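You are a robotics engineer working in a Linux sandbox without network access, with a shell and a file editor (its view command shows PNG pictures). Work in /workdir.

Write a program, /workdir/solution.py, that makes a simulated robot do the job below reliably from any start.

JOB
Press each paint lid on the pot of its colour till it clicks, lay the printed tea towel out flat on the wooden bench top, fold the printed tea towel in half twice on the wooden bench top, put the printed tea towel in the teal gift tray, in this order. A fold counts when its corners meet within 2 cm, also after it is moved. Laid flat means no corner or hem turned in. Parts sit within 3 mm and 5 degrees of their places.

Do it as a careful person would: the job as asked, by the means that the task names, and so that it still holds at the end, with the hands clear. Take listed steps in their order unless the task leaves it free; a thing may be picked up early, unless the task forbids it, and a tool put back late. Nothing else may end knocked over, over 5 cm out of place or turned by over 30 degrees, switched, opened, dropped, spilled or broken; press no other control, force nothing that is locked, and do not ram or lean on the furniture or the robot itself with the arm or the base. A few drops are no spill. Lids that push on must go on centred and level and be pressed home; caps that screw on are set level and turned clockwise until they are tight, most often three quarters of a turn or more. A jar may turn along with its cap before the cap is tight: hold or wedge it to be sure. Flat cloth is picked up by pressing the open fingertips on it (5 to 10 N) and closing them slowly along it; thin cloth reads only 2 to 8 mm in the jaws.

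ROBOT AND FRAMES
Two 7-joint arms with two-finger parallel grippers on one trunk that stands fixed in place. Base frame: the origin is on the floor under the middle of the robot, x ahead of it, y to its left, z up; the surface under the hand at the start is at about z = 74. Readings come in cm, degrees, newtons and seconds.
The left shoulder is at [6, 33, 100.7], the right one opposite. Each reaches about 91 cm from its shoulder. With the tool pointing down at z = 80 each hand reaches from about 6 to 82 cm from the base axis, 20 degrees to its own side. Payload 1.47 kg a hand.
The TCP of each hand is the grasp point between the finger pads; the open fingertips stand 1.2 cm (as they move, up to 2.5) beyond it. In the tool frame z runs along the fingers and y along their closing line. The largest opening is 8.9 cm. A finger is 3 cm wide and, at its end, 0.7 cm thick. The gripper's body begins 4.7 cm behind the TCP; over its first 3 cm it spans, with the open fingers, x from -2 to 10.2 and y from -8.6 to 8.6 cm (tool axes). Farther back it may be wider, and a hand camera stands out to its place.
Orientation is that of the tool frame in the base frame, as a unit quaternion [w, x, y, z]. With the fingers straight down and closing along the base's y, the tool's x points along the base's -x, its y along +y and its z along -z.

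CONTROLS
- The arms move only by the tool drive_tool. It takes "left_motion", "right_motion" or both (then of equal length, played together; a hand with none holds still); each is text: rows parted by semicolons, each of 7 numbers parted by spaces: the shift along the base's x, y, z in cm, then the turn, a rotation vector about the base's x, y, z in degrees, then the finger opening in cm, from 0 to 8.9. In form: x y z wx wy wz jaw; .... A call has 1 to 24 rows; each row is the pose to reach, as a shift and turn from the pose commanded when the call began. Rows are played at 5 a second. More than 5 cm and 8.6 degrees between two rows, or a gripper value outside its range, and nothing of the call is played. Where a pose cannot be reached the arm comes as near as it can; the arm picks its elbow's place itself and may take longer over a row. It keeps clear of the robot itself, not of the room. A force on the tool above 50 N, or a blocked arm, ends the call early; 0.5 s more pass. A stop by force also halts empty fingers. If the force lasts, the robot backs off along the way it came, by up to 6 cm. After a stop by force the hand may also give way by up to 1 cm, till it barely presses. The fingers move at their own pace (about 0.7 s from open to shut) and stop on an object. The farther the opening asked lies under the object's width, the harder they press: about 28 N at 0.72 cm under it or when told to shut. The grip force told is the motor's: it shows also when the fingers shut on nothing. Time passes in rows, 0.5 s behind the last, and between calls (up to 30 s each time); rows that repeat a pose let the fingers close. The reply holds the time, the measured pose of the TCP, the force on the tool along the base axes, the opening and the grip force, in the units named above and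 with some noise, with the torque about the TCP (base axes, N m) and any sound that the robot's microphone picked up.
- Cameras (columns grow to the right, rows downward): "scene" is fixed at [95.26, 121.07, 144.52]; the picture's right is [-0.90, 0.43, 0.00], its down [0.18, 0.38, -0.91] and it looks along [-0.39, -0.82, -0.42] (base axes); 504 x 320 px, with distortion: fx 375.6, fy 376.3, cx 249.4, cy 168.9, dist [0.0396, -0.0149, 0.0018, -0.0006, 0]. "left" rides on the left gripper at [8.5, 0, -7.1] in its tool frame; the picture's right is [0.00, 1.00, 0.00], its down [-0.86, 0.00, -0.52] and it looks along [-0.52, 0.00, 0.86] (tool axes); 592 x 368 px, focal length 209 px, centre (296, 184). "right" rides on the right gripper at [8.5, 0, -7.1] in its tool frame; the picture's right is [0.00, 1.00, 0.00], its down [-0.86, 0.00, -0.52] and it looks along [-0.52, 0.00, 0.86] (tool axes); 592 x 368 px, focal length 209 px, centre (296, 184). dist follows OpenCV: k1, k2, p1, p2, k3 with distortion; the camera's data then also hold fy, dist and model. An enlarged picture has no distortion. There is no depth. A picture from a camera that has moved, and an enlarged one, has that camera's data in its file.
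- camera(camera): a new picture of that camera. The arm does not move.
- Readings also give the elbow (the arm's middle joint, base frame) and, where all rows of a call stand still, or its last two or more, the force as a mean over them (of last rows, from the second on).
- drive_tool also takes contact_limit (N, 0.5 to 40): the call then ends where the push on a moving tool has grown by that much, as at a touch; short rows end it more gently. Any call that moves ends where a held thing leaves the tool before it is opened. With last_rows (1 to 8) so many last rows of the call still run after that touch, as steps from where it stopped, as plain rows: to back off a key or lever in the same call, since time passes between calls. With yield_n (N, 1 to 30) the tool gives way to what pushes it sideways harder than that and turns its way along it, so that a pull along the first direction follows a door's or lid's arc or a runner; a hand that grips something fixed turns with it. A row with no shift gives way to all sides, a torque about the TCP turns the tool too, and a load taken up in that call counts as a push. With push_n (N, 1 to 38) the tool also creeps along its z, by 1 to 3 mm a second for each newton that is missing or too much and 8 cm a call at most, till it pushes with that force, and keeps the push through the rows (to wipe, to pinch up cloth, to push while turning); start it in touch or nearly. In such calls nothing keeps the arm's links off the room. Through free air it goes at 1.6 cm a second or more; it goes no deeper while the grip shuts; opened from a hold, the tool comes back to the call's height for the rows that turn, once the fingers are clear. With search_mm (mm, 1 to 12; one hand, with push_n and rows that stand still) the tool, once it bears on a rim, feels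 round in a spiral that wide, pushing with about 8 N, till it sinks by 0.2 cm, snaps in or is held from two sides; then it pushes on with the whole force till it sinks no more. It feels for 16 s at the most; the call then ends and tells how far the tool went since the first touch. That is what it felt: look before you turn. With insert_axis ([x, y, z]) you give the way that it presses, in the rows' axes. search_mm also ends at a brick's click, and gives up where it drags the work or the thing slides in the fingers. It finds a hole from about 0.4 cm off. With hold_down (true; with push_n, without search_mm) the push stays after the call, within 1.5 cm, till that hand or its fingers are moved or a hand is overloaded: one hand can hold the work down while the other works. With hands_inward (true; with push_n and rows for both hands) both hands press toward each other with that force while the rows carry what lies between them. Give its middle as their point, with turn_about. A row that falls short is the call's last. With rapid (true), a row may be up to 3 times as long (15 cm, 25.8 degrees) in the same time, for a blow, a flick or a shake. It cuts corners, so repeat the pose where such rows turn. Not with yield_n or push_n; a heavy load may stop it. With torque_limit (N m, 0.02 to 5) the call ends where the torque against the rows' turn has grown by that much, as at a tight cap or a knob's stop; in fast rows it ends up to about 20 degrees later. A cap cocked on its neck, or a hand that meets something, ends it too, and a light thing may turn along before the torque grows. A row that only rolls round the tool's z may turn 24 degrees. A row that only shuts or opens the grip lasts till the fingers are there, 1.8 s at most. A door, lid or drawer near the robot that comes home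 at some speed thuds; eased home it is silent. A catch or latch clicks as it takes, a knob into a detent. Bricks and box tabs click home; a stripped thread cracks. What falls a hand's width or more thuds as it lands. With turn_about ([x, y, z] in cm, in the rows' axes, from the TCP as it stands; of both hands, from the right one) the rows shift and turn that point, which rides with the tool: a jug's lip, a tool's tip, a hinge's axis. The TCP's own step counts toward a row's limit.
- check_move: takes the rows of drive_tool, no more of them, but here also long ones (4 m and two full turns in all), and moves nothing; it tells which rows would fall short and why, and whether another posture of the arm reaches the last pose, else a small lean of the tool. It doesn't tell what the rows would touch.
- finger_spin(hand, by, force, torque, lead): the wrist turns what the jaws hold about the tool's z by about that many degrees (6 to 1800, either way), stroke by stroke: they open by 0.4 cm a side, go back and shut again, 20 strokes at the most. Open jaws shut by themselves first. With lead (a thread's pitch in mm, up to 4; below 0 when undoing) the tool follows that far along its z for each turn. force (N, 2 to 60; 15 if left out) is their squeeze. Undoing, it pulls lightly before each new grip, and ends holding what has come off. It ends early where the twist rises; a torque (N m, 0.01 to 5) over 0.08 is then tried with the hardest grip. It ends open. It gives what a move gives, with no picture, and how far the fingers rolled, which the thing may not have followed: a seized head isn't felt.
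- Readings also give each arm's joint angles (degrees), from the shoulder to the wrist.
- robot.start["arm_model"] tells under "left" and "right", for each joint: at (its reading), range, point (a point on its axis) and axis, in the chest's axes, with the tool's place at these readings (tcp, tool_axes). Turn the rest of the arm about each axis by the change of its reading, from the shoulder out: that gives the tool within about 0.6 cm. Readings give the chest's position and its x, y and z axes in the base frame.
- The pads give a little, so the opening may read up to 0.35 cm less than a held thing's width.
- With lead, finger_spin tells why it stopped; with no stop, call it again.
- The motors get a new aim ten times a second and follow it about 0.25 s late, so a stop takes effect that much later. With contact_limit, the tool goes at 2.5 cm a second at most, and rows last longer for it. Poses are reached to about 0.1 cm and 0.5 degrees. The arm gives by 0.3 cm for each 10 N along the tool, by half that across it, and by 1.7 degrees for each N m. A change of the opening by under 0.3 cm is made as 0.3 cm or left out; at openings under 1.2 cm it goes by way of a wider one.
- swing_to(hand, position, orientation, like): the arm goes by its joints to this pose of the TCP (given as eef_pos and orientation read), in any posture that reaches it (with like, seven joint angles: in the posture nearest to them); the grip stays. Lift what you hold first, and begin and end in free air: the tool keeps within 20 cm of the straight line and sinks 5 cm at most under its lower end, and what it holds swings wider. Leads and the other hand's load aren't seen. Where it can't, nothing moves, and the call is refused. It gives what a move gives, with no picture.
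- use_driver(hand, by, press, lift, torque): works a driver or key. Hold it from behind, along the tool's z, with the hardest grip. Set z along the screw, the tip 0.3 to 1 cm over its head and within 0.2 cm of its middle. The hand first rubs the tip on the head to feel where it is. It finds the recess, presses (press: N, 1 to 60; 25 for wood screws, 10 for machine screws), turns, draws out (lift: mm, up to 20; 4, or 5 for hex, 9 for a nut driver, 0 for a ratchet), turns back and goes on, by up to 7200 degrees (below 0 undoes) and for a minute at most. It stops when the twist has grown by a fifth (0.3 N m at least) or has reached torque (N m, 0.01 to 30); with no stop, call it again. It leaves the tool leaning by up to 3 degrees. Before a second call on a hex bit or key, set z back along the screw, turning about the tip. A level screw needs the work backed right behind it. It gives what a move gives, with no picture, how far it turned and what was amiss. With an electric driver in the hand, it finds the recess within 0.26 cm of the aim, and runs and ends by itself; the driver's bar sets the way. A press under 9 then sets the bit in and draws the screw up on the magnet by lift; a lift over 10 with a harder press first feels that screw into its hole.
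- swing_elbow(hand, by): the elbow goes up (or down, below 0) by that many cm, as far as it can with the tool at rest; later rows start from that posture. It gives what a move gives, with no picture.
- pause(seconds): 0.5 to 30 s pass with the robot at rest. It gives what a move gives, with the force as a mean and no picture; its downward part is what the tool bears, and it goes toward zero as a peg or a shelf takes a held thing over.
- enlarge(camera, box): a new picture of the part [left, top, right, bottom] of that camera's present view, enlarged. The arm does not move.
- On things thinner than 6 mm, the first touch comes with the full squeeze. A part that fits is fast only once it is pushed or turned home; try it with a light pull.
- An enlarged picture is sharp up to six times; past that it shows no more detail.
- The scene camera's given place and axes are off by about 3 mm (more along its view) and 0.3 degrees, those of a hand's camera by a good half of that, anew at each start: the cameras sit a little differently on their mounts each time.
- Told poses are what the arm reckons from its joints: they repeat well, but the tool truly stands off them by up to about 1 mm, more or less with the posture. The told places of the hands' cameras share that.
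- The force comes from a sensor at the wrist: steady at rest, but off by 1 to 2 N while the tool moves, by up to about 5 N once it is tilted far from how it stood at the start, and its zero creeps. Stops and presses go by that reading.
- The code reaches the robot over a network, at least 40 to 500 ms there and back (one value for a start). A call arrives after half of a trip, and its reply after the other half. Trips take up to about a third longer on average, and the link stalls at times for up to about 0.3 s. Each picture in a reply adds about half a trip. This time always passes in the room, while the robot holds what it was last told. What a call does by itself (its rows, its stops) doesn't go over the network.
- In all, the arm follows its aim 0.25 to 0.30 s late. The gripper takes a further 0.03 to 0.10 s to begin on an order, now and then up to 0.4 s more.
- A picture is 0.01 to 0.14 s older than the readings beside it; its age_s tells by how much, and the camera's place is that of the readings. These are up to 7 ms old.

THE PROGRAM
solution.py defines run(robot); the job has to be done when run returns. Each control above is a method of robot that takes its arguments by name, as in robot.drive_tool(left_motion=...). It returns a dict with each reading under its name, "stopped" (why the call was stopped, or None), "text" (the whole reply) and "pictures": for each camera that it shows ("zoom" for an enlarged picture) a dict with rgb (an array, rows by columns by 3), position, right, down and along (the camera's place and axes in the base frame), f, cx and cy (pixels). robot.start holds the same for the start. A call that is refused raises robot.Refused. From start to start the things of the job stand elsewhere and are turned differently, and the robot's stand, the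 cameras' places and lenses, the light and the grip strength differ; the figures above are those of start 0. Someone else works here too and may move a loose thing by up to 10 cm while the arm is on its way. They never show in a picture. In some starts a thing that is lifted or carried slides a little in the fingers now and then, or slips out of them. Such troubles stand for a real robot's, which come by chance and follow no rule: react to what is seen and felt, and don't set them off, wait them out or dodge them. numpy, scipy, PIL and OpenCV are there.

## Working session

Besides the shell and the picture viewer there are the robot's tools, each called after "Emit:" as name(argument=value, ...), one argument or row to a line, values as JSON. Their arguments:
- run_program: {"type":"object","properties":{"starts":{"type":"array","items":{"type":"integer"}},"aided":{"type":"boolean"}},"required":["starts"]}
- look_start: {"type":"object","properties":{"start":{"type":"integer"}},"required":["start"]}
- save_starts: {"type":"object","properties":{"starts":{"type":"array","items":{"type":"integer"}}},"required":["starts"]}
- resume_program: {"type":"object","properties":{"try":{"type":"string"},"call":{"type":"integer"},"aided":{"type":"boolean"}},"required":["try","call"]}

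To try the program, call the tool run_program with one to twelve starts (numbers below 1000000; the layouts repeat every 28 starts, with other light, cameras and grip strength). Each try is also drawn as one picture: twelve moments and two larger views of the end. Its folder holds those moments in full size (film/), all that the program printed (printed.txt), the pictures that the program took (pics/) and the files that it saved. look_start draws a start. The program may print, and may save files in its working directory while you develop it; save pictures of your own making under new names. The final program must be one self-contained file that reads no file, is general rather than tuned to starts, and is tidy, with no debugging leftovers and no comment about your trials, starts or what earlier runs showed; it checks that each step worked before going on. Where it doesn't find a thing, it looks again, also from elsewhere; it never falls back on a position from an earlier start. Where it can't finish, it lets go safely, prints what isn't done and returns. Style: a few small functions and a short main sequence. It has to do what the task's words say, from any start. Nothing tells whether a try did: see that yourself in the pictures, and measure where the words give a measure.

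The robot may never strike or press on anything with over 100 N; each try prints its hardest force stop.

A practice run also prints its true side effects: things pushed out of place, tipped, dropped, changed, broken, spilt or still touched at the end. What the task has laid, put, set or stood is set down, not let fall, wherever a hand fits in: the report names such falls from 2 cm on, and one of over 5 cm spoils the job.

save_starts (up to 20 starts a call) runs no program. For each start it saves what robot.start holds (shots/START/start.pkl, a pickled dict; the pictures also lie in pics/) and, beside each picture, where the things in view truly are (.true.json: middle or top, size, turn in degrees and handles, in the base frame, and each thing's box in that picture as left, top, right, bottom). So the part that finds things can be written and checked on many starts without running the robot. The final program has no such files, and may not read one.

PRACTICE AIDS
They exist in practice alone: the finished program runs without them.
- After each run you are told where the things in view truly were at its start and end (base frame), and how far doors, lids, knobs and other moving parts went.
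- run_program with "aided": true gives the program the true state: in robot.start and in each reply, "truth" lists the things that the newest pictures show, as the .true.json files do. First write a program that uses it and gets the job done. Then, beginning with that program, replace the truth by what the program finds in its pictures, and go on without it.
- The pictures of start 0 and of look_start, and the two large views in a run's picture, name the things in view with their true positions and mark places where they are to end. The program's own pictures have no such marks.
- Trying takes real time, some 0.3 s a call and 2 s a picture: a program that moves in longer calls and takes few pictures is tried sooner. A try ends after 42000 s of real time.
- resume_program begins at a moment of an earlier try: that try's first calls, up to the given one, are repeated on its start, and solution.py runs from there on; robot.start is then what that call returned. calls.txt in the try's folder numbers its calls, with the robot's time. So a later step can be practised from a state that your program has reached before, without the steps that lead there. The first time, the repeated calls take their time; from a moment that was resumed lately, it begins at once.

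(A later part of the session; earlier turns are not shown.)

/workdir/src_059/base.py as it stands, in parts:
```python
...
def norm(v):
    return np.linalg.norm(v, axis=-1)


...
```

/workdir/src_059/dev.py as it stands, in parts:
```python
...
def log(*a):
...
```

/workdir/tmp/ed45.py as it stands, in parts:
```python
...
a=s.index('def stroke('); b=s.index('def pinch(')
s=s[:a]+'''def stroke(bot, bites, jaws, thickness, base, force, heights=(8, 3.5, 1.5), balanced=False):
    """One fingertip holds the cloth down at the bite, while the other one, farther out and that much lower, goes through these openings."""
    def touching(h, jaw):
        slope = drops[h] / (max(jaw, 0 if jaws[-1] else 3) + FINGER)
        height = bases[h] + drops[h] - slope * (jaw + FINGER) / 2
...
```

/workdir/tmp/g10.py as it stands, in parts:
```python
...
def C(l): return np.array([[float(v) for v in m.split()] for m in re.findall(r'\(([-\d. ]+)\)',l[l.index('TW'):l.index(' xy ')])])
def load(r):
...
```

```bash
cd /workdir && cat tmp/g10.py | head -30; for d in runs/061_start*; do grep -E "^(JUDGED|HELD|HUNG|LANDED|INTRAY)" $d/log.txt | awk -v s=${d: -3} '/^JUDGED/{p=1} p{print s, $0} /^INTRAY/{p=0}' | sed -e 's/open.*top/top/' | cut -c1-260; done
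```

```text
# stages of the transfer: bench -> hung -> tray, per layer (L1..L4), hem and selvedge way
import re,glob,sys,numpy as np,pickle
np.set_printoptions(precision=2,suppress=True,linewidth=200)
def C(l): return np.array([[float(v) for v in m.split()] for m in re.findall(r'\(([-\d. ]+)\)',l[l.index('TW'):l.index(' xy ')])])
def load(r):
    rows=[]
    for d in sorted(glob.glob(f'/workdir/runs/{r}_start*')):
        order=None; cur={}
        for l in open(d+'/log.txt'):
            k=l.split(' ')[0]
            if 'TW (' not in l: continue
            if k=='VIEW_flat':
                c=C(l); near=np.argsort(c[:,0]); T=near[:2]; B=near[2:]
                T=T[np.argsort(c[T,1])]; B=B[np.argsort(c[B,1])]; order=[B[0],T[0],T[1],B[1]]; cur={'name':d[-12:-9]+'_'+d[-3:]}
            if order is None: continue
            if k=='JUDGE': cur['J']=C(l)[order]
            if k=='ENDS' and l.split()[1]=='4' and 'B' not in cur: cur['B']=C(l)[order]
            if k=='ENDS' and l.split()[1]=='4': cur['n']=cur.get('n',0)+1
            if k=='HUNG': cur['H']=C(l)[order]; cur['w']=[float(v) for v in l.split()[1:3]]
            if k=='INTRAY' and 'B' in cur and 'H' in cur and 'T' not in cur:
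                cur['T']=C(l)[order]; rows.append(cur)
    out=[]
    for c in rows:
        b,h,t=c['B'],c['H'],c['T']
        B=np.c_[b[:,0],-b[:,1]]; H=np.c_[h[:,1],-h[:,2]]; T=np.c_[t[:,1],t[:,0]]
        B,H,T=(a-a.mean(0) for a in (B,H,T))
        if abs(T).max()<5 and abs(B).max()<3 and abs(H).max()<5: out.append((B,H,T,c))
    return out
if __name__=='__main__':
  for r in sys.argv[1:]:
700 JUDGED TW (60.4 -13.3 0.1) (60.1 -13.7 1.4) (61.0 -14.4 0.4) (60.2 -13.7 0.2) xy 1.3 xyz 1.5 top 3.6
700 HELD False 1.05 0.41 [55.0, -0.35, 79.85] [36.12, -6.77, 79.74] TW (59.3 -12.8 0.1) (59.2 -12.8 1.4) (60.0 -13.7 0.5) (59.2 -13.1 0.2) xy 1.2 xyz 1.5 top 7.8
700 HELD False 1.05 0.41 [54.21, -0.48, 79.75] [36.07, -6.14, 79.84] TW (58.7 -12.4 0.1) (58.7 -12.4 1.4) (59.4 -13.3 0.5) (58.6 -12.8 0.2) xy 1.1 xyz 1.5 top 8.4
700 HELD True 0.43 0.41 [53.46, 0.0, 79.71] [35.37, -5.56, 79.96] TW (58.5 -10.9 0.2) (58.5 -10.0 1.4) (59.2 -11.1 0.5) (58.2 -11.0 0.3) xy 1.3 xyz 1.6 top 8.7
700 HUNG 0.43 0.41 [0.3, -1.3, 1.1] [0.2, 1.2, 1.1] TW (50.7 40.1 6.2) (51.7 41.8 9.0) (50.6 41.6 7.5) (50.9 39.6 7.0) xy 2.3 xyz 3.4 top 25.0
700 LANDED [40.08, 29.8] [1.0, 0.02] TW (47.9 41.0 0.5) (49.3 41.7 1.6) (50.4 41.6 0.5) (49.8 39.8 0.5) xy 2.6 xyz 2.6 top 4.4
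700 INTRAY [40.07, 30.44] [41.6, 29.54] [25.73, 18.48] 445.58 TW (47.8 41.0 0.5) (49.0 41.7 1.6) (50.3 41.7 0.5) (49.7 39.9 0.5) xy 2.6 xyz 2.6 top 3.7
701 JUDGED TW (65.0 -14.4 0.3) (65.0 -14.4 1.1) (66.1 -14.8 1.1) (65.1 -14.9 0.5) xy 1.2 xyz 1.4 top 2.4
701 HELD False 1.07 0.35 [60.83, -0.96, 79.5] [41.1, -6.3, 79.92] TW (64.4 -13.8 0.4) (64.1 -13.6 1.2) (65.4 -14.1 1.3) (64.4 -14.3 0.6) xy 1.4 xyz 1.4 top 7.7
701 HELD True 0.45 0.45 [60.09, -1.01, 79.58] [40.51, -6.62, 79.87] TW (64.6 -12.3 0.3) (64.4 -11.5 1.1) (65.6 -12.2 1.3) (64.7 -12.6 0.6) xy 1.4 xyz 1.4 top 8.2
701 HUNG 0.45 0.45 [0.7, -1.5, -0.5] [0.2, 1.2, 0.0] TW (54.6 38.7 6.3) (56.3 38.3 8.9) (55.7 40.0 7.5) (55.2 39.3 7.1) xy 1.8 xyz 3.1 top 24.7
701 LANDED [44.97, 27.23] [1.0, 0.03] TW (53.7 37.7 0.5) (53.4 39.1 1.4) (54.5 40.2 1.1) (54.1 39.2 0.5) xy 2.6 xyz 2.7 top 3.8
701 INTRAY [44.96, 27.61] [46.36, 27.46] [19.2, 25.7] 462.09 TW (53.7 37.7 0.5) (53.4 39.0 1.5) (54.6 40.1 1.1) (54.2 39.1 0.5) xy 2.6 xyz 2.6 top 4.0
705 JUDGED TW (58.6 -14.8 0.3) (57.7 -16.0 0.1) (57.3 -15.0 1.5) (57.9 -14.0 0.1) xy 2.0 xyz 2.0 top 2.5
705 HELD True 0.67 0.61 [54.94, -0.61, 79.56] [34.45, -3.56, 79.75] TW (58.5 -13.5 0.3) (57.9 -14.2 0.3) (57.4 -12.9 1.6) (57.9 -12.7 0.1) xy 1.5 xyz 1.9 top 7.8
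705 HUNG 0.51 0.56 [0.9, 0.5, 1.2] [-1.1, 1.2, -1.0] TW (44.7 49.5 6.0) (44.3 48.5 5.7) (46.1 48.3 7.4) (43.4 48.5 6.2) xy 2.7 xyz 3.0 top 24.5
705 LANDED [35.06, 37.18] [1.0, 0.04] TW (43.1 50.1 0.7) (44.4 49.1 0.5) (43.5 48.7 2.0) (41.7 48.8 0.5) xy 2.7 xyz 2.7 top 4.0
705 INTRAY [35.05, 37.54] [35.1, 37.35] [19.23, 26.68] 468.89 TW (42.6 50.3 0.8) (43.8 49.3 0.5) (42.9 48.9 2.0) (41.2 48.9 0.5) xy 2.6 xyz 2.6 top 3.3
707 JUDGED TW (61.5 -25.9 0.4) (61.3 -25.9 1.4) (62.0 -26.7 0.8) (59.6 -25.9 0.2) xy 2.5 xyz 2.6 top 3.5
707 HELD False 1.0 0.96 [56.6, -12.53, 79.53] [37.57, -17.54, 79.96] TW (61.6 -25.2 0.5) (61.3 -24.8 1.5) (62.0 -25.9 1.0) (59.7 -25.3 0.2) xy 2.4 xyz 2.5 top 8.0
707 HELD True 0.44 0.4 [56.36, -13.06, 79.55] [38.13, -17.91, 80.01] TW (61.1 -24.3 0.5) (60.4 -23.4 1.7) (61.1 -24.7 1.3) (59.2 -24.3 0.2) xy 1.9 xyz 2.2 top 8.6
707 HUNG 0.44 0.4 [0.0, -0.7, -0.3] [0.8, -0.9, -0.2] TW (53.4 21.5 6.8) (54.2 21.5 9.1) (54.0 21.4 7.4) (52.2 20.6 8.0) xy 2.2 xyz 2.5 top 24.9
707 LANDED [42.2, 10.45] [1.0, -0.0] TW (49.8 21.8 0.9) (51.0 21.4 2.1) (52.5 21.4 0.9) (49.9 20.3 0.6) xy 2.8 xyz 2.8 top 4.3
707 INTRAY [42.2, 11.1] [42.62, 10.05] [25.47, 19.11] 445.83 TW (49.6 21.8 0.9) (50.8 21.4 2.1) (52.4 21.3 1.0) (49.7 20.3 0.6) xy 2.9 xyz 2.9 top 5.4
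710 JUDGED TW (58.3 -15.1 1.4) (56.8 -15.0 0.1) (58.0 -15.6 0.3) (59.2 -15.3 0.3) xy 2.4 xyz 2.4 top 2.3
710 HELD False 0.99 1.15 [54.14, -1.84, 79.65] [33.86, -5.72, 79.94] TW (58.4 -13.3 1.9) (56.9 -13.4 0.1) (58.1 -13.9 0.3) (59.3 -13.6 0.2) xy 2.4 xyz 2.4 top 7.9
710 HELD True 0.48 0.99 [54.36, -1.78, 79.77] [34.1, -5.84, 79.78] TW (58.4 -12.9 1.9) (56.8 -13.0 0.1) (58.1 -13.4 0.3) (59.3 -13.2 0.2) xy 2.5 xyz 2.5 top 8.3
710 HUNG 0.48 0.35 [0.8, -0.1, 0.0] [0.2, 0.1, -0.9] TW (46.2 49.6 8.0) (42.7 48.1 7.4) (44.7 49.5 7.4) (44.9 51.1 7.4) xy 3.8 xyz 3.9 top 24.5
710 LANDED [34.4, 38.17] [1.0, -0.0] TW (43.0 49.6 2.6) (41.4 47.9 0.5) (41.9 49.7 0.5) (43.8 50.9 0.7) xy 3.8 xyz 3.8 top 4.0
710 INTRAY [34.4, 38.7] [34.95, 38.65] [19.3, 28.3] 486.25 TW (43.0 49.5 2.6) (41.3 47.9 0.5) (41.9 49.6 0.5) (43.9 50.8 0.7) xy 3.9 xyz 3.9 top 3.7
711 JUDGED TW (57.4 -22.8 0.1) (44.4 -5.5 2.8) (58.1 -22.3 0.2) (56.3 -23.1 0.2) xy 21.7 xyz 21.8 top 3.2
711 HELD True 0.36 0.26 [54.16, -8.32, 79.53] [34.77, -10.6, 80.02] TW (57.6 -21.6 0.3) (44.8 -8.5 8.7) (58.2 -20.2 0.3) (56.5 -22.0 0.3) xy 18.3 xyz 20.1 top 8.7
711 HUNG 0.33 0.26 [-0.1, 0.3, 0.0] [0.5, 0.1, -0.2] TW (51.2 26.0 4.6) (53.6 26.1 8.9) (52.9 27.0 7.4) (51.4 26.0 5.1) xy 2.4 xyz 4.9 top 23.6
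711 LANDED [41.8, 15.06] [1.0, -0.0] TW (50.0 26.4 0.5) (50.3 26.4 2.2) (51.5 27.3 1.5) (50.9 25.9 0.5) xy 1.7 xyz 2.0 top 3.5
711 INTRAY [41.8, 15.6] [42.82, 15.07] [25.91, 18.97] 460.54 TW (50.0 26.4 0.5) (49.9 26.4 2.2) (51.4 27.2 1.8) (50.9 25.9 0.5) xy 1.7 xyz 2.1 top 3.7
714 JUDGED TW (57.5 -16.4 0.1) (56.2 -16.6 0.1) (56.3 -16.2 0.1) (38.1 -0.2 0.1) xy 25.3 xyz 25.3 top 3.8
714 HELD True 0.55 1.07 [49.4, -4.39, 80.27] [34.09, -9.97, 79.85] TW (57.6 -14.4 0.3) (56.0 -15.6 0.1) (56.2 -15.2 0.1) (40.8 -5.5 2.9) xy 19.0 xyz 19.2 top 8.8
714 HUNG 0.55 1.0 [-0.8, -2.2, 0.5] [0.7, 1.8, 0.4] TW (57.4 40.6 5.1) (55.6 39.7 5.1) (55.7 36.6 5.2) (53.1 27.6 21.4) xy 13.7 xyz 21.3 top 25.3
714 LANDED [45.78, 29.1] [1.0, 0.01] TW (54.8 41.7 1.1) (53.2 40.7 0.5) (51.5 38.8 0.5) (41.7 28.0 0.5) xy 19.0 xyz 19.0 top 5.1
714 INTRAY [45.79, 28.02] [46.73, 29.17] [18.89, 25.47] 428.82 TW (54.9 41.6 1.0) (53.3 40.7 0.5) (51.5 38.8 0.5) (41.6 28.0 0.5) xy 19.0 xyz 19.0 top 4.9
718 JUDGED TW (64.4 -27.1 0.9) (62.9 -28.2 0.5) (63.5 -27.1 0.2) (62.3 -26.7 1.5) xy 2.1 xyz 2.2 top 2.8
718 HELD False 1.17 0.36 [59.25, -13.58, 79.54] [39.97, -17.03, 79.89] TW (64.0 -25.9 0.9) (62.5 -26.9 0.5) (63.1 -25.9 0.2) (61.9 -25.4 1.5) xy 2.2 xyz 2.2 top 7.5
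718 HELD False 1.08 0.39 [59.03, -12.71, 79.44] [40.1, -16.57, 79.97] TW (63.0 -25.3 1.3) (61.4 -26.4 0.9) (62.3 -25.3 0.2) (61.0 -24.6 1.6) xy 2.1 xyz 2.1 top 7.6
718 HELD False 0.99 0.39 [58.48, -12.54, 79.5] [39.49, -15.86, 79.93] TW (62.6 -24.5 1.4) (61.0 -25.6 1.1) (62.0 -24.6 0.2) (60.5 -23.5 1.6) xy 2.3 xyz 2.3 top 8.5
718 HELD True 0.24 0.24 [42.18, -13.3, 76.49] [46.2, -43.1, 76.61] TW (82.6 -3.6 0.6) (85.8 -31.8 0.1) (46.4 -44.6 2.6) (42.0 -12.0 3.5) xy 54.7 xyz 54.7 top 4.0
718 HELD True 0.27 0.27 [38.52, -7.79, 76.52] [41.63, -36.83, 76.67] TW (38.4 -7.4 5.0) (41.7 -37.8 2.8) (86.9 -36.5 1.1) (82.9 -3.2 1.5) xy 56.6 xyz 56.7 top 5.0
718 HELD True 0.24 0.24 [38.21, -9.23, 76.51] [40.58, -39.21, 76.51] TW (83.8 -3.3 0.1) (84.3 -36.0 1.1) (40.7 -41.1 3.9) (38.1 -8.2 3.8) xy 57.3 xyz 57.5 top 4.6
718 HELD True 0.24 0.87 [37.61, -5.03, 76.47] [39.76, -37.17, 76.51] TW (37.6 -4.4 3.5) (39.9 -38.0 2.7) (85.6 -36.7 0.8) (82.5 -3.2 1.0) xy 57.9 xyz 57.9 top 4.1
718 HELD True 0.21 0.93 [59.77, -15.98, 79.76] [39.95, -19.12, 80.1] TW (59.6 -15.8 7.5) (61.8 -41.6 1.3) (64.5 -41.9 0.8) (59.5 -16.0 5.9) xy 26.6 xyz 27.4 top 7.5
720 JUDGED TW (58.9 -15.0 0.1) (58.1 -14.0 1.0) (58.6 -14.9 1.1) (57.9 -15.1 0.7) xy 1.3 xyz 1.6 top 2.3
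720 HELD True 0.41 1.0 [53.93, -0.95, 79.6] [34.9, -4.93, 79.8] TW (59.5 -13.5 0.1) (58.8 -11.8 0.9) (59.0 -13.3 1.3) (58.4 -13.6 0.8) xy 1.8 xyz 2.0 top 7.4
720 HUNG 0.41 1.0 [-0.3, -2.0, -0.4] [0.4, 2.3, -0.9] TW (43.4 41.6 4.9) (45.5 42.0 7.8) (45.7 41.8 6.1) (44.1 41.9 6.2) xy 2.3 xyz 3.6 top 23.6
720 LANDED [34.43, 30.02] [1.0, -0.02] TW (41.6 41.9 0.5) (43.6 41.9 1.1) (44.8 41.6 0.9) (42.9 41.8 0.8) xy 3.2 xyz 3.2 top 3.5
720 INTRAY [34.44, 30.33] [35.67, 30.29] [25.45, 18.49] 442.12 TW (41.6 41.9 0.5) (43.7 41.6 1.0) (44.9 41.3 0.9) (43.0 41.7 0.8) xy 3.4 xyz 3.4 top 4.0
723 JUDGED TW (62.1 -15.4 0.2) (61.8 -15.6 0.4) (61.7 -14.9 1.6) (61.9 -14.2 0.1) xy 1.4 xyz 1.7 top 2.8
723 HELD True 0.41 0.44 [59.34, -0.62, 79.6] [39.8, -2.23, 79.7] TW (62.4 -14.1 0.4) (62.2 -13.4 0.9) (61.9 -12.6 1.8) (62.2 -12.9 0.1) xy 1.6 xyz 2.1 top 7.2
723 HUNG 0.36 0.44 [-0.2, -3.2, -0.2] [0.7, 2.1, 0.4] TW (54.2 47.7 4.7) (54.3 48.4 7.2) (56.8 48.9 8.1) (53.8 48.1 6.5) xy 3.1 xyz 4.4 top 24.0
723 LANDED [46.11, 36.46] [1.0, 0.06] TW (52.8 47.7 0.5) (55.1 48.2 0.5) (54.8 48.8 1.4) (50.9 48.3 0.5) xy 4.2 xyz 4.2 top 3.1
723 INTRAY [46.09, 36.74] [46.68, 36.95] [18.46, 26.31] 441.34 TW (52.7 47.9 0.5) (54.3 48.3 0.5) (54.3 48.8 1.8) (49.5 48.6 0.5) xy 4.8 xyz 5.0 top 4.0
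727 JUDGED TW (64.5 -14.1 0.2) (64.2 -13.4 1.6) (64.6 -14.6 0.5) (63.9 -14.6 0.4) xy 1.3 xyz 1.7 top 2.7
727 HELD True 0.49 0.35 [60.35, -0.02, 79.49] [41.3, -3.64, 79.7] TW (63.6 -13.2 0.2) (63.4 -12.1 1.6) (63.4 -13.5 0.6) (62.9 -13.7 0.5) xy 1.7 xyz 2.0 top 7.5
727 HUNG 0.45 0.35 [-0.8, -0.5, 0.0] [0.3, 0.2, -0.5] TW (56.0 36.6 5.4) (57.2 37.4 8.0) (56.3 36.3 6.0) (56.2 35.8 5.6) xy 1.9 xyz 3.1 top 23.9
727 LANDED [45.27, 26.72] [1.0, -0.06] TW (53.7 37.3 0.6) (54.3 37.8 2.2) (56.0 36.5 1.0) (53.9 36.6 0.8) xy 2.4 xyz 2.5 top 3.6
727 INTRAY [45.28, 26.88] [46.63, 26.06] [25.95, 18.71] 454.12 TW (53.7 37.3 0.6) (54.3 37.7 2.2) (56.0 36.5 1.0) (53.9 36.6 0.8) xy 2.4 xyz 2.5 top 4.4
```

```bash
cd /workdir && cat > tmp/k1.py <<'EOF'
import sys; sys.path.insert(0,'tmp')
from g10 import *
for r in sys.argv[1:]:
    R=load(r)
    for B,H,T,c in R:
        sp=lambda a: np.linalg.norm(a[:,None]-a,axis=-1).max()
        print(c['name'],c['n'],c['w'],'hem B',B[:,0],'H',H[:,0],'T',T[:,0],'| sel B',B[:,1],'H',H[:,1],'T',T[:,1],'| %.1f %.1f %.1f'%(sp(B),sp(H),sp(T)))
    for i,n in ((0,'hem'),(1,'sel')):
        for a,b,t in((0,1,'H-B'),(1,2,'T-H'),(0,2,'T-B')):
            d=np.array([x[b][:,i]-x[a][:,i] for x in R]); print(r,n,t,d.mean(0),d.std(0))
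EOF
python tmp/k1.py 061 056 053 | sed -e 's/\[ */[/g' -e 's/  */ /g'
```

```text
061_700 3 [0.43, 0.41] hem B [-0.02 -0.22 0.58 -0.32] H [-0.68 -1.18 0.82 1.02] T [-0.08 -1.18 0.62 0.62] | sel B [-0.47 -0.07 0.63 -0.07] H [1.22 0.42 -0.08 -1.58] T [-1.4 0.5 1.1 -0.2] | 1.3 3.3 2.6
061_701 2 [0.45, 0.45] hem B [-0.3 -0.2 0.8 -0.3] H [-0.38 0.22 0.92 -0.78] T [-1.27 0.12 1.12 0.02] | sel B [-0.22 0.28 0.18 -0.22] H [1.15 0.35 -0.05 -1.45] T [-0.27 0.23 0.62 -0.58] | 1.2 2.6 2.6
061_705 1 [0.51, 0.56] hem B [0.02 0.73 -0.17 -0.58] H [-0.2 0.8 -0.2 -0.4] T [-0.45 0.95 -0.05 -0.45] | sel B [-0.95 -0.15 1.05 0.05] H [0.12 0.32 0.62 -1.08] T [-1.42 -0.02 1.17 0.27] | 2.0 1.8 2.6
061_707 2 [0.44, 0.4] hem B [0.4 -1.5 0.9 0.2] H [0.25 -0.65 0.15 0.25] T [0.6 -0.9 0.1 0.2] | sel B [-0.2 -0.2 0.6 -0.2] H [1.03 -0.17 0.43 -1.27] T [-1.02 -0.92 1.77 0.17] | 2.5 2.3 2.9
061_710 2 [0.48, 0.35] hem B [-1.28 -0.08 1.12 0.22] H [-1.47 -0.07 1.53 0.03] T [-1.55 0.15 1.35 0.05] | sel B [-0.25 0.35 0.05 -0.15] H [0.15 0.15 0.15 -0.45] T [-1.23 -0.62 1.38 0.48] | 2.4 3.0 3.9
061_720 1 [0.41, 1.0] hem B [0.52 -0.48 0.23 -0.27] H [-0.23 0.07 -0.03 0.17] T [0.27 0.08 -0.33 -0.02] | sel B [0.25 0.35 0.15 -0.75] H [1.35 0.05 0.15 -1.55] T [-1.7 -0.3 1.6 0.4] | 1.3 2.9 3.4
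061_723 1 [0.36, 0.44] hem B [0.02 0.23 -0.08 -0.17] H [-0.18 -0.58 0.12 0.62] T [0.2 -0.5 -0.1 0.4] | sel B [-0.83 0.38 0.57 -0.12] H [0.12 1.92 -0.58 -1.47] T [-3.2 0. 1.6 1.6] | 1.4 3.6 4.8
061_727 1 [0.45, 0.35] hem B [0.2 -0.4 0.3 -0.1] H [0.08 -0.73 -0.23 0.88] T [0.27 -0.43 -0.53 0.67] | sel B [-0.07 0.43 0.43 -0.77] H [0.85 0.65 0.25 -1.75] T [-0.77 -0.57 1.53 -0.17] | 1.3 2.9 2.4
061 hem H-B [-0.3 -0.02 -0.07 0.39] [0.24 0.6 0.38 0.58]
061 hem T-H [0.1 0.05 -0.11 -0.04] [0.46 0.17 0.18 0.34]
061 hem T-B [-0.2 0.03 -0.18 0.35] [0.37 0.54 0.44 0.36]
061 sel H-B [1.09 0.29 -0.34 -1.04] [0.35 0.54 0.38 0.35]
061 sel T-H [-2.13 -0.68 1.23 1.57] [0.72 0.61 0.47 0.65]
061 sel T-B [-1.03 -0.38 0.89 0.53] [0.71 0.53 0.45 0.63]
056_645 2 [0.4, 0.68] hem B [0.3 -0.2 0.4 -0.5] H [0. -0.7 0.5 0.2] T [-0.23 -0.33 0.37 0.17] | sel B [-0.32 -0.03 0.38 -0.03] H [1. 0.9 0.2 -2.1] T [0.62 0.73 0.23 -1.57] | 1.0 3.1 2.4
056_648 2 [0.52, 0.49] hem B [0.6 -1. 0.4 0. ] H [0.67 -1.12 0.48 -0.02] T [0.75 -1.05 0.65 -0.35] | sel B [-0.38 1.03 -0.57 -0.07] H [0.3 0.7 -1.4 0.4] T [-0.27 0.43 -0.98 0.83] | 2.1 2.6 2.2
056_650 1 [0.36, 0.4] hem B [0.93 0.63 0.53 -2.07] H [-0.03 0.97 0.57 -1.53] T [0.27 1.08 0.38 -1.73] | sel B [-0.57 -0.07 1.03 -0.38] H [0.55 0.45 0.35 -1.35] T [0.1 0.5 0.4 -1. ] | 3.0 3.1 3.2
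056_651 1 [0.34, 0.34] hem B [0.43 -0.37 1.13 -1.17] H [0.6 -0.3 0.2 -0.5] T [0.53 -0.27 0.23 -0.47] | sel B [-0.5 0.4 0.5 -0.4] H [0.52 1.12 0.62 -2.28] T [0.17 0.88 0.67 -1.73] | 2.5 3.4 2.6
056_653 3 [0.41, 0.43] hem B [-0.83 0.17 0.67 -0.03] H [-1.62 0.48 0.57 0.57] T [-1.33 0.37 0.47 0.47] | sel B [0.5 -0.4 0.3 -0.4] H [1.62 -0.28 0.22 -1.58] T [1.02 -0.27 0.52 -1.27] | 1.5 3.9 2.9
056_657 1 [0.35, 0.43] hem B [0.52 0.52 0.72 -1.78] H [0.53 0.62 0.53 -1.67] T [0.48 0.88 0.48 -1.83] | sel B [-0.2 -1.2 0.8 0.6] H [0.85 0.85 -0.55 -1.15] T [0.08 0.48 -0.12 -0.42] | 2.9 3.0 2.8
056_659 2 [0.6, 0.51] hem B [-0.48 -0.57 0.43 0.62] H [-1.02 -1.12 0.27 1.88] T [-1.1 -1.1 0.1 2.1] | sel B [-0.67 0.13 0.63 -0.07] H [1.18 0.28 0.48 -1.92] T [0.75 0.15 0.55 -1.45] | 1.6 4.2 3.9
056_659 3 [0.45, 1.05] hem B [-0.75 -0.35 0.25 0.85] H [-1.35 -0.05 -0.05 1.45] T [-0.35 -0.55 -0.55 1.45] | sel B [-1.2 0.4 0.7 0.1] H [0.55 0.85 0.15 -1.55] T [1.15 0.45 -0.15 -1.45] | 2.1 3.5 3.2
056_662 3 [0.48, 0.48] hem B [0.25 -0.15 0.25 -0.35] H [-0.07 -0.68 0.32 0.43] T [-0.43 -0.33 0.38 0.38] | sel B [-0.35 0.05 0.35 -0.05] H [1.3 0.3 -0.1 -1.5] T [0.72 0.22 0.12 -1.08] | 0.7 2.8 2.0
056_663 2 [0.35, 0.48] hem B [0.45 0.95 -2.05 0.65] H [-0.38 0.82 -1.98 1.52] T [-0.25 1.05 -1.85 1.05] | sel B [0.38 0.88 0.07 -1.32] H [1.58 1.28 -0.62 -2.22] T [1.3 1. -0.5 -1.8] | 3.1 4.2 3.4
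056_663 1 [0.45, 0.58] hem B [0.88 0.08 -1.73 0.78] H [0.62 0.02 -1.48 0.82] T [1.07 0.07 -1.93 0.77] | sel B [-0.25 0.85 0.15 -0.75] H [0.85 1.35 -0.55 -1.65] T [0.43 1.13 -0.87 -0.67] | 2.7 3.1 3.3
056_669 3 [0.38, 0.49] hem B [0.12 0.32 -0.48 0.02] H [-0.2 -0.3 -0.3 0.8] T [-0.4 -0.2 -0.4 1. ] | sel B [-0.47 -0.38 0.72 0.12] H [0.13 0.43 0.63 -1.17] T [-0.37 0.43 0.93 -0.97] | 1.4 2.1 2.4
056_669 1 [0.32, 0.38] hem B [0.72 0.02 0.42 -1.18] H [0.43 0.02 -0.77 0.33] T [0.15 -0.55 -0.35 0.75] | sel B [0.07 0.28 0.07 -0.43] H [0.78 0.67 0.58 -2.03] T [0.6 0.6 0.6 -1.8] | 2.0 2.8 2.7
056 hem H-B [-0.38 -0.11 -0.16 0.65] [0.34 0.33 0.42 0.42]
056 hem T-H [0.08 0.03 -0.07 -0.04] [0.35 0.28 0.24 0.23]
056 hem T-B [-0.31 -0.08 -0.23 0.61] [0.38 0.31 0.37 0.59]
056 sel H-B [1.17 0.54 -0.39 -1.31] [0.38 0.54 0.46 0.64]
056 sel T-H [-0.38 -0.17 0.11 0.44] [0.32 0.14 0.23 0.22]
056 sel T-B [0.79 0.37 -0.29 -0.87] [0.58 0.51 0.47 0.68]
053_616 1 [0.64, 1.09] hem B [0.4 -0.4 0. 0. ] H [0.75 -0.35 -0.55 0.15] T [0.3 -0.2 -0.6 0.5] | sel B [-1.07 -0.38 0.93 0.53] H [-0.3 -0.3 1. -0.4] T [-3.58 -1.67 3.12 2.12] | 2.0 1.8 6.8
053_616 1 [0.61, 0.8] hem B [0.1 -0.3 -0.7 0.9] H [-1.43 0.07 -0.43 1.77] T [-1.75 0.15 -0.25 1.85] | sel B [-0.38 0.22 0.03 0.12] H [2.17 -0.72 -0.33 -1.12] T [-0.03 -0.33 -0.12 0.47] | 1.6 4.6 3.6
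053_618 1 [0.75, 0.61] hem B [0.03 0.63 -0.17 -0.47] H [-0.4 0.2 0. 0.2] T [-2.15 0.75 0.55 0.85] | sel B [-0.15 0.35 0.65 -0.85] H [0.55 0.65 0.25 -1.45] T [-0.85 0.65 0.75 -0.55] | 1.6 2.1 3.3
053_619 1 [0.48, 0.44] hem B [0.62 0.92 -2.17 0.62] H [-0.07 -0.37 -1.37 1.83] T [0.38 -0.22 -1.72 1.58] | sel B [-0.4 0.2 -0.1 0.3] H [0.9 1.1 -0.3 -1.7] T [-0.25 -0.15 -0.85 1.25] | 3.1 3.6 3.9
053_619 1 [0.64, 0.4] hem B [0.73 0.62 -0.38 -0.98] H [0.55 0.35 -0.35 -0.55] T [0.75 0.45 -0.55 -0.65] | sel B [-0.65 -0.25 1.05 -0.15] H [0.18 -0.02 0.48 -0.62] T [-0.5 -0.4 0.9 0. ] | 2.0 1.4 1.9
053_622 1 [0.48, 0.44] hem B [0.27 -0.73 -0.12 0.58] H [-0.25 -1.15 -0.15 1.55] T [-0.1 -1.1 -0.2 1.4] | sel B [0.35 0.65 0.25 -1.25] H [2.25 0.75 0.15 -3.15] T [-0.9 -0.7 1. 0.6] | 2.3 5.7 2.8
053_622 1 [1.08, 0.48] hem B [0.22 -0.38 0.22 -0.08] H [-0.2 -0.7 0. 0.9] T [-0.3 -1.1 0.2 1.2] | sel B [-0.42 0.38 0.58 -0.52] H [0.45 0.35 0.15 -0.95] T [-1.12 0.17 0.88 0.07] | 1.1 2.1 2.3
053_622 1 [0.64, 0.4] hem B [0.1 -0.7 0.4 0.2] H [0.77 -1.43 0.17 0.47] T [0.8 -1.6 0.4 0.4] | sel B [-1.05 0.15 0.35 0.55] H [0.02 0.32 0.52 -0.88] T [-1.3 0.2 1. 0.1] | 1.6 2.2 2.8
053_625 1 [0.44, 1.12] hem B [0.27 -1.33 -0.02 1.08] H [-0.55 -2.25 0.25 2.55] T [-0.32 -2.12 0.07 2.38] | sel B [-0.73 -0.32 0.77 0.27] H [0.63 0.53 0.43 -1.57] T [-1.85 -0.05 1.05 0.85] | 2.5 5.2 4.6
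053_625 1 [0.65, 0.39] hem B [0.08 -0.52 0.18 0.28] H [-0.52 -1.12 0.58 1.08] T [-0.22 -1.12 0.58 0.78] | sel B [-0.2 0.6 0.7 -1.1] H [0.48 0.78 0.48 -1.72] T [-0.53 0.57 0.67 -0.73] | 1.9 3.3 2.3
053_626 1 [0.69, 0.99] hem B [-0.38 0.12 -0.38 0.62] H [-0.38 0.02 -0.98 1.33] T [-0.55 0.05 -0.95 1.45] | sel B [-0.12 -0.52 0.18 0.48] H [0.97 0.28 -0.42 -0.83] T [-0.05 -0.45 0.25 0.25] | 1.2 2.5 2.4
053_627 1 [0.52, 0.41] hem B [-0.65 -1.25 1.25 0.65] H [-0.3 -1.1 1. 0.4] T [-0.25 -0.95 0.95 0.25] | sel B [-0.8 0. 0.3 0.5] H [-0.25 0.15 0.95 -0.85] T [-1.68 -0.68 1.82 0.52] | 2.5 2.2 3.7
053_631 1 [0.6, 0.41] hem B [0.65 -0.05 -0.05 -0.55] H [0.6 0.4 -1.2 0.2] T [1.18 0.58 -1.22 -0.52] | sel B [-0.25 -0.05 1.25 -0.95] H [0.53 -0.17 1.23 -1.58] T [-1. -0.7 1. 0.7] | 2.3 3.1 3.1
053_631 1 [0.99, 0.64] hem B [0.55 0.55 -1.65 0.55] H [-0.6 0. -0.9 1.5] T [-0.53 -0.03 -1.12 1.67] | sel B [0.38 1.18 -1.12 -0.42] H [1.7 1.3 -1.5 -1.5] T [-0.58 0.42 -0.48 0.62] | 3.2 3.8 3.0
053_632 1 [0.96, 0.48] hem B [0.58 -1.02 -0.12 0.58] H [0.43 -1.07 -0.17 0.83] T [0.8 -0.9 -0.3 0.4] | sel B [-0.4 -0.1 0.7 -0.2] H [0.55 0.15 0.45 -1.15] T [-0.53 -0.12 0.77 -0.12] | 1.6 2.3 1.7
053_632 1 [0.6, 0.4] hem B [-0.23 -0.03 0.07 0.17] H [-0.55 -0.35 0.15 0.75] T [-0.35 -0.45 0.05 0.75] | sel B [-0.15 0.15 0.15 -0.15] H [0.52 0.02 0.02 -0.58] T [-2. 0.6 0.8 0.6] | 0.4 1.7 2.8
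053_639 1 [0.4, 0.99] hem B [0.1 0.4 0.1 -0.6] H [-0.77 0.42 0.02 0.33] T [-0.6 0.5 -0.6 0.7] | sel B [-0.77 0.53 0.53 -0.27] H [1.52 0.82 -0.48 -1.88] T [-0.55 -0.05 0.25 0.35] | 1.3 3.6 1.6
053 hem H-B [-0.38 -0.29 -0.02 0.69] [0.55 0.44 0.47 0.41]
053 hem T-H [0. 0.06 -0.05 -0.02] [0.51 0.19 0.25 0.32]
053 hem T-B [-0.37 -0.23 -0.07 0.67] [0.74 0.5 0.49 0.52]
053 sel H-B [1.16 0.19 -0.24 -1.11] [0.57 0.41 0.35 0.52]
053 sel T-H [-1.77 -0.51 0.57 1.71] [0.75 0.56 0.55 0.85]
053 sel T-B [-0.61 -0.32 0.33 0.6 ] [0.76 0.51 0.69 0.63]
```

```bash
cd /workdir && cat > tmp/k2.py <<'EOF'
import sys; sys.path.insert(0,'tmp')
from g10 import *
def attempts(r):
    for d in sorted(glob.glob(f'/workdir/runs/{r}_start*')):
        order=None; cur=None; pic=None
        for l in open(d+'/log.txt'):
            k=l.split(' ')[0]
            m=re.match(r'#\d+ \[\d+\] PIC (\d+)',l)
            if m: pic=int(m[1])
            if k=='VIEW_flat':
                if cur and 'J' in cur: yield cur
                cur=None
                if 'TW (' not in l: continue
                c=C(l); near=np.argsort(c[:,0]); T=near[:2]; B=near[2:]
                T=T[np.argsort(c[T,1])]; B=B[np.argsort(c[B,1])]; order=[B[0],T[0],T[1],B[1]]; cur={'name':d[-12:-9]+'_'+d[-3:],'dir':d,'ev':[],'F':c[order]}
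            if cur is None or k.startswith('#'): continue
            c=C(l)[order] if 'TW (' in l else None
            cur['ev'].append((k,l,c,pic))
            if k=='FOLDED':
                cur['J' if 'F1' in cur else 'F1']=c
        if cur and 'J' in cur: yield cur
sp=lambda a: np.linalg.norm(a[:,None,:2]-a[:,:2],axis=-1).max()
if __name__=='__main__':
  for r in sys.argv[1:]:
    for a in attempts(r):
        f,j=a['F1'],a['J']; m=np.median(j,0)
        print(a['name'],'F1 R',(f[1]-f[0]).round(1),'L',(f[2]-f[3]).round(1),'| hem',(j[:,0]-m[0]).round(1),'sel',(m[1]-j[:,1]).round(1),'z',(j[:,2]).round(1),'%.1f'%sp(j))
EOF
python tmp/k2.py 061 | sed -e 's/\[ */[/g' -e 's/  */ /g'
```

```text
061_700 F1 R [-0.8 -0.4 0.4] L [0. -0.9 0.2] | hem [0.5 0.2 -0.2 -1.1] sel [-1. -0.7 0.7 0.8] z [0.6 0.5 0.3 1. ] 2.3
061_700 F1 R [-1.4 0. 0.9] L [-0.8 -1.1 1.1] | hem [0.1 -0. 0.6 -0.2] sel [-0.4 0. 0.7 0. ] z [0.1 0.2 0.4 1.6] 1.2
061_701 F1 R [-2.1 0.7 1.7] L [0.7 -1. 0.5] | hem [-0.1 0. 1. -0.1] sel [-0.1 0.5 0.2 -0.1] z [0.3 0.5 1.2 1.2] 1.1
061_701 F1 R [0.7 0.5 1. ] L [1.7 -0.6 1.2] | hem [-0.5 0.4 0.8 -17.6] sel [-0.2 0.1 0.8 -19.6] z [0.3 0.5 1. 0.1] 27.5
061_702 F1 R [0. -1.5 0.9] L [-1. -1.8 -1.1] | hem [0.2 -0.2 0.9 -17.8] sel [-0.3 1.1 0.3 -13.7] z [0.5 0.8 1.7 2.2] 23.4
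061_705 F1 R [-0.1 -0.5 1.4] L [1.9 -1.5 -0.4] | hem [1. 1.3 -0.9 -15.7] sel [-0.4 0.3 5.1 -16.4] z [0.1 1.4 0.3 0.3] 26.1
061_705 F1 R [-0.5 -1. 1.5] L [-0.7 -0.5 2. ] | hem [0.1 0.8 -0.1 -0.4] sel [-0.9 -0.1 1.1 0.1] z [0.1 0.4 0.1 1.7] 2.0
061_705 F1 R [-0.7 -0.8 1.2] L [-0.8 -0.6 1.6] | hem [0.3 0.9 -0.3 -0.8] sel [-0.8 -0. 1.5 0.1] z [0.3 0.6 0.2 1.9] 2.4
061_707 F1 R [-1.2 0.1 -0.8] L [0.4 -0.7 0.3] | hem [0.1 -1.8 0.5 -0.2] sel [-0.1 0.1 0.9 -0.1] z [0.5 0.2 1. 2. ] 2.4
061_707 F1 R [0.2 -1.9 2.4] L [-0.2 -0.9 0.7] | hem [-0.6 1.1 0.6 -11.9] sel [-0.9 0.9 3.1 -11.8] z [0.1 0.6 1. 1.2] 19.4
061_710 F1 R [0.4 -0.7 0.8] L [-0.9 -0.5 0.8] | hem [-0.3 0. 0.4 0. ] sel [-0.6 -0.2 2.4 0.2] z [0.1 0.2 0.1 1.4] 3.1
061_710 F1 R [1.1 -0.4 0.5] L [-0.5 -1.5 1.9] | hem [-1.3 -0.1 0.9 0. ] sel [-0.2 0.3 -0.1 0.1] z [0.1 0.4 0.2 1.1] 2.2
061_710 F1 R [-0.4 -0.7 0. ] L [0.6 -0.9 2.3] | hem [-0.3 0.3 1.2 -1.5] sel [-0.6 0.1 -0.1 1.2] z [0.1 0.2 0.1 1.7] 3.0
061_711 F1 R [-0.8 -0.4 -0.3] L [0.6 -1.2 0.2] | hem [0.1 -0.6 0.6 -0.2] sel [-0.4 0.4 1.2 -0.9] z [0.1 0.2 0.4 1.1] 2.2
061_711 F1 R [-0.9 0.2 -0.4] L [0.7 -1.2 0.1] | hem [0.6 -0.5 1.2 -12.4] sel [0.2 0.6 -0.2 -17. ] z [0.3 0.3 0.4 2.8] 21.6
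061_711 F1 R [0.3 -0.9 1.1] L [-1.2 -2. 1.8] | hem [-0. 0.7 -1.2 0.1] sel [-0.9 -0.2 0.1 0.4] z [0.1 0.3 0.4 2.2] 1.9
061_714 F1 R [-1. 0.1 1.5] L [0.7 -0.3 0. ] | hem [0.4 0.2 -0.1 -1.1] sel [0.1 -0. 1.3 -0.6] z [0.1 0.6 0.4 1. ] 2.1
061_714 F1 R [-0.5 0.3 0.2] L [0.8 -0.7 1. ] | hem [0. -0.1 1.3 -18.1] sel [-0.1 0.4 0.1 -16. ] z [0.1 0.1 0.1 0.1] 25.3
061_718 F1 R [-0.9 -0.5 1.6] L [1.3 -1.1 0.6] | hem [-0.8 1.1 0.9 -18.8] sel [1.8 -0.1 0.2 -19. ] z [0.1 0.8 0.9 0.2] 27.4
061_718 F1 R [-2.7 -0.9 1.9] L [0.5 -0.7 0.6] | hem [0.2 -0.2 1.1 -1. ] sel [0. 1.1 0. -0.4] z [0.1 0.5 1. 1.5] 2.1
061_718 F1 R [-2.6 0.3 0.5] L [0. 0.5 0.4] | hem [0.7 -0.1 0.1 -0.6] sel [-0. 0.8 0.1 -1.6] z [0.6 1.6 1.6 1.2] 2.5
061_720 F1 R [-1.4 0.1 1. ] L [0.5 -1.2 0.3] | hem [0. -0.9 0.7 0. ] sel [0.6 0.8 -0.6 -1.2] z [0.1 1.1 0.4 0.7] 2.2
061_720 F1 R [-0.9 2.1 2.5] L [0.1 -1.8 2.6] | hem [0.5 -1.5 -0.5 0.5] sel [0.2 -1. 0.2 -0.2] z [0.1 1.1 0.3 0.8] 2.3
061_720 F1 R [-0.9 0.7 0.5] L [-0.4 -0.6 -0.5] | hem [0.6 -0.5 0.1 -0.1] sel [0. 0.1 -0.1 -1.4] z [0.1 0.7 1.3 1. ] 1.6
061_723 F1 R [-0.1 -1.4 1.4] L [-1.4 -1.3 1.3] | hem [0. 0.2 0. -1. ] sel [-1.1 0.1 0.4 -0.1] z [0.1 0.4 0.5 1.7] 1.5
061_723 F1 R [-0.1 -1.5 1.1] L [-1.2 -0.3 1.2] | hem [0. 0.2 -0.1 -0.2] sel [-0.9 0.4 0.5 -0.3] z [0.1 0.3 0.4 1.9] 1.4
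061_727 F1 R [-1.7 -1. 1.1] L [0.1 -1.2 0.4] | hem [0.8 0.1 -0. -0.9] sel [-0.5 0.5 0.8 -2.3] z [0.1 0.4 0.5 1.3] 3.2
061_727 F1 R [-1.4 -0.5 0.6] L [0. -0.7 1.1] | hem [0.4 -0.4 0.4 -1.9] sel [-0.8 -0.2 0.8 0.2] z [0.2 0.4 0.1 1.5] 2.5
061_727 F1 R [-1.5 -0.6 0.8] L [-0.7 -1.1 1.2] | hem [0.3 -0.2 0.2 -0.2] sel [-0.2 0.2 0.4 -0.8] z [0.2 0.5 0.6 1.9] 1.3
```

```bash
cd /workdir && cat > tmp/k3.py <<'EOF'
import sys; sys.path.insert(0,'tmp')
from k2 import *
for r in sys.argv[1:]:
    for a in attempts(r):
        j=a['J']; o=[]; n=0
        for k,l,c,pic in a['ev']:
            if k=='FOLDED': n+=1
            if n==1 and k in('SHUT','HELD','TAILS','DOWN','LOOSE'):
                w=l.split()[1:4] if k=='HELD' else l.split()[1:3] if k=='SHUT' else ''
                o.append('%s%s%s'%(k[0],''.join(x[0] if x[0] in 'TF' else ' '+x for x in w),(c[3]-c[2]).round(1) if k in('HELD','TAILS','DOWN') else '')+('p%d'%pic if k=='HELD' else ''))
        print(a['name'],'GROSS' if sp(j)>6 else '     ',' '.join(o))
EOF
python tmp/k3.py 061 | sed -e 's/\[ */[/g' -e 's/  */ /g'; python tmp/k3.py 053 056 058 | grep -c GROSS;  python tmp/k3.py 053 056 058 | wc -l;  python tmp/k3.py 053 056 058 | grep GROSS | sed -e 's/\[ */[/g' -e 's/  */ /g'
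```

```text
061_700 S 0.19 0.35 HF 0.16 0.35[-2.5 8.3 -6.1]p110 S 0.35 0.32 HT 0.32 0.32[-0.5 0. -1.6]p113 T[-0.5 0. -1.6] D[-0.5 -0.1 -1.6] L
061_700 S 0.35 0.43 HT 0.35 0.27[0.2 0.1 -2.4]p140 T[0.2 0.1 -2.5] D[0.2 0.2 -2.4] L
061_701 S 0.8 0.47 HT 0.8 0.4[-1.5 0.4 -1.3]p40 T[-2. 0.7 -1.4] D[-2. 0.8 -1.2] L
061_701 GROSS S 0.95 0.35 HT 0.95 0.33[-5.4 7.3 -6.1]p80 T[-15.3 15.7 -7.2] D[-16.7 17.2 -1.1] L
061_702 GROSS S 0.48 0.69 HF 0.21 0.37[-2.9 7.3 -5.7]p98 S 0.32 0.37 HT 0.21 0.32[-4.4 7. -5.6]p101 T[-16.4 12.5 -6.3] D[-15. 14.4 1.1] L
061_705 GROSS S 0.72 0.4 HT 0.19 0.32[-5.4 8.5 -5.1]p49 T[-16. 17.5 -6.1] D[-16.4 17.9 -0.4] L
061_705 S 0.32 0.67 HT 0.32 0.32[-0.3 0.1 -2.3]p74 T[-0.2 0.1 -2.3] D[-0.2 0.1 -2.3] L
061_705 S 0.51 0.48 HT 0.32 0.48[-0.6 0.1 -2.6]p111 T[-0.5 0.1 -2.6] D[-0.6 0.2 -2.6] L
061_707 S 0.4 0.96 HT 0.4 0.92[0. 0.1 -2. ]p69 T[0.1 0. -2.1] D[0.4 -0.4 -2.2] L
061_707 GROSS S 1.08 0.8 HF 1.08 0.76[-4.2 7. -7.4]p123 S 1.04 0.44 HT 1.04 0.44[-0.7 0. -1.8]p126 T[-12.5 9.9 -7.2] D[-10.4 12.1 -0.4] L
061_710 S 0.67 0.64 HT 0.64 0.29[0.8 0. -2.1]p62 T[0.7 0.1 -2.1] D[0.7 0.2 -2. ] L
061_710 S 0.24 0.24 HT 0.24 0.24[-2. 1.8 0.1]p88 T[-2.1 1.7 0.2] D[-2.1 0.9 0.1] L
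061_710 S 0.61 0.64 HT 0.32 0.29[-2.1 -0.4 -2.1]p127 T[-2.1 -0.4 -2.1] D[-2.1 -0.4 -2.1] L
061_711 S 0.23 0.59 HT 0.23 0.56[-0.2 0. -0.9]p45 T[-0.3 0. -0.9] D[-0.1 -0.2 -0.9] L
061_711 GROSS S 0.59 0.96 HF 0.2 0.92[-3.4 8.2 -6.7]p71 S 0.79 0.36 HT 0.79 0.33[-5.6 7.1 -8. ]p74 T[-13.3 10.7 -9. ] D[-12.6 14.6 -0.7] L
061_711 S 0.49 0.69 HT 0.43 0.56[1.7 0.3 -1.1]p112 T[1.7 0.4 -1.1] D[1.7 0.4 -1. ] L
061_714 S 0.55 0.44 HT 0.18 0.37[-0.5 0. -1.8]p42 T[-0.6 0. -1.9] D[-0.4 -0.1 -1.9] L
061_714 GROSS S 0.44 0.44 HT 0.18 0.3[-6.4 8.5 -7.3]p78 T[-15.5 15.6 -8.4] D[-18.4 12.9 -2.2] L
061_718 GROSS S 0.45 0.81 HF 0.21 0.24[-4.7 7.4 -6.6]p36 S 0.21 0.96 HT 0.21 0.93[-4.7 7.5 -7.9]p39 T[-11.9 11.5 -8.5] D[-17.7 16.8 -3.1] L
061_718 S 0.48 0.51 HT 0.24 0.45[-1.4 -0.4 -1.6]p66 T[-1.4 -0.4 -1.6] D[-1.2 -0.7 -1.7] L
061_718 S 0.72 0.96 HT 0.21 0.93[-0.1 -0.2 -1.6]p117 T[0. -0.2 -1.5] D[0.1 -0.3 -1.6] L
061_720 S 0.18 0.48 HT 0.18 0.33[-0.6 0. -0.8]p58 T[-0.6 0. -0.8] D[-0.6 0. -0.8] L
061_720 S 0.37 0.37 HT 0.33 0.33[0.4 0. -0.7]p84 T[0.4 0. -0.7] D[0.4 0.1 -0.8] L
061_720 S 0.59 0.33 HT 0.18 0.3[0.1 0.1 -0.8]p110 T[0.2 0.1 -0.8] D[0.2 0.1 -0.8] L
061_723 S 0.92 0.53 HT 0.88 0.44[-0.6 0.7 -2.6]p49 T[-0.6 0.7 -2.6] D[-0.5 0.5 -2.7] L
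061_723 S 1.09 0.44 HT 1.09 0.41[0.6 0. -2.4]p71 T[0.7 0. -2.4] D[0.8 0. -2.3] L
061_727 S 0.35 0.77 HT 0.24 0.35[-0.2 0.1 -0.8]p38 T[-0.2 0.1 -0.8] D[-0.1 0. -0.9] L
061_727 S 0.21 0.84 HF 0.21 0.28[-2.9 8.4 -7.1]p60 S 0.32 0.38 HT 0.32 0.38[-0.9 0. -2.1]p63 T[-0.9 0. -2.1] D[-0.8 0. -2.1] L
061_727 S 0.24 1.05 HF 0.24 1.01[-2.3 8.2 -7. ]p85 S 0.38 1.01 HT 0.35 0.91[-0.1 0.1 -2.4]p88 T[-0.1 0.1 -2.4] D[0.1 0. -2.4] L
4
58
053_616 GROSS S 1.04 0.72 HT 0.99 0.64[-2.3 0.3 -1.6]p85 T[-15.7 15.3 -8.7] D[-17.7 17.3 -3. ] L
053_618 GROSS S 1.04 0.41 HT 1.04 0.35[-1.1 0.2 -1.6]p44 T[-4.1 7.2 -6.9] D[-4.6 9.4 -0.7] L
056_646 GROSS S 0.32 0.47 HT 0.32 0.43[-2.1 -0.1 -2.1]p82 T[-2.1 -0.3 -2.2] D[-1.8 -0.5 -2.4] L
058_677 GROSS S 0.45 0.39 HT 0.45 0.39[-3.3 1.7 -2. ]p41 T[-3.5 1.4 -2. ] D[-3. 2.1 -0.8] L
```

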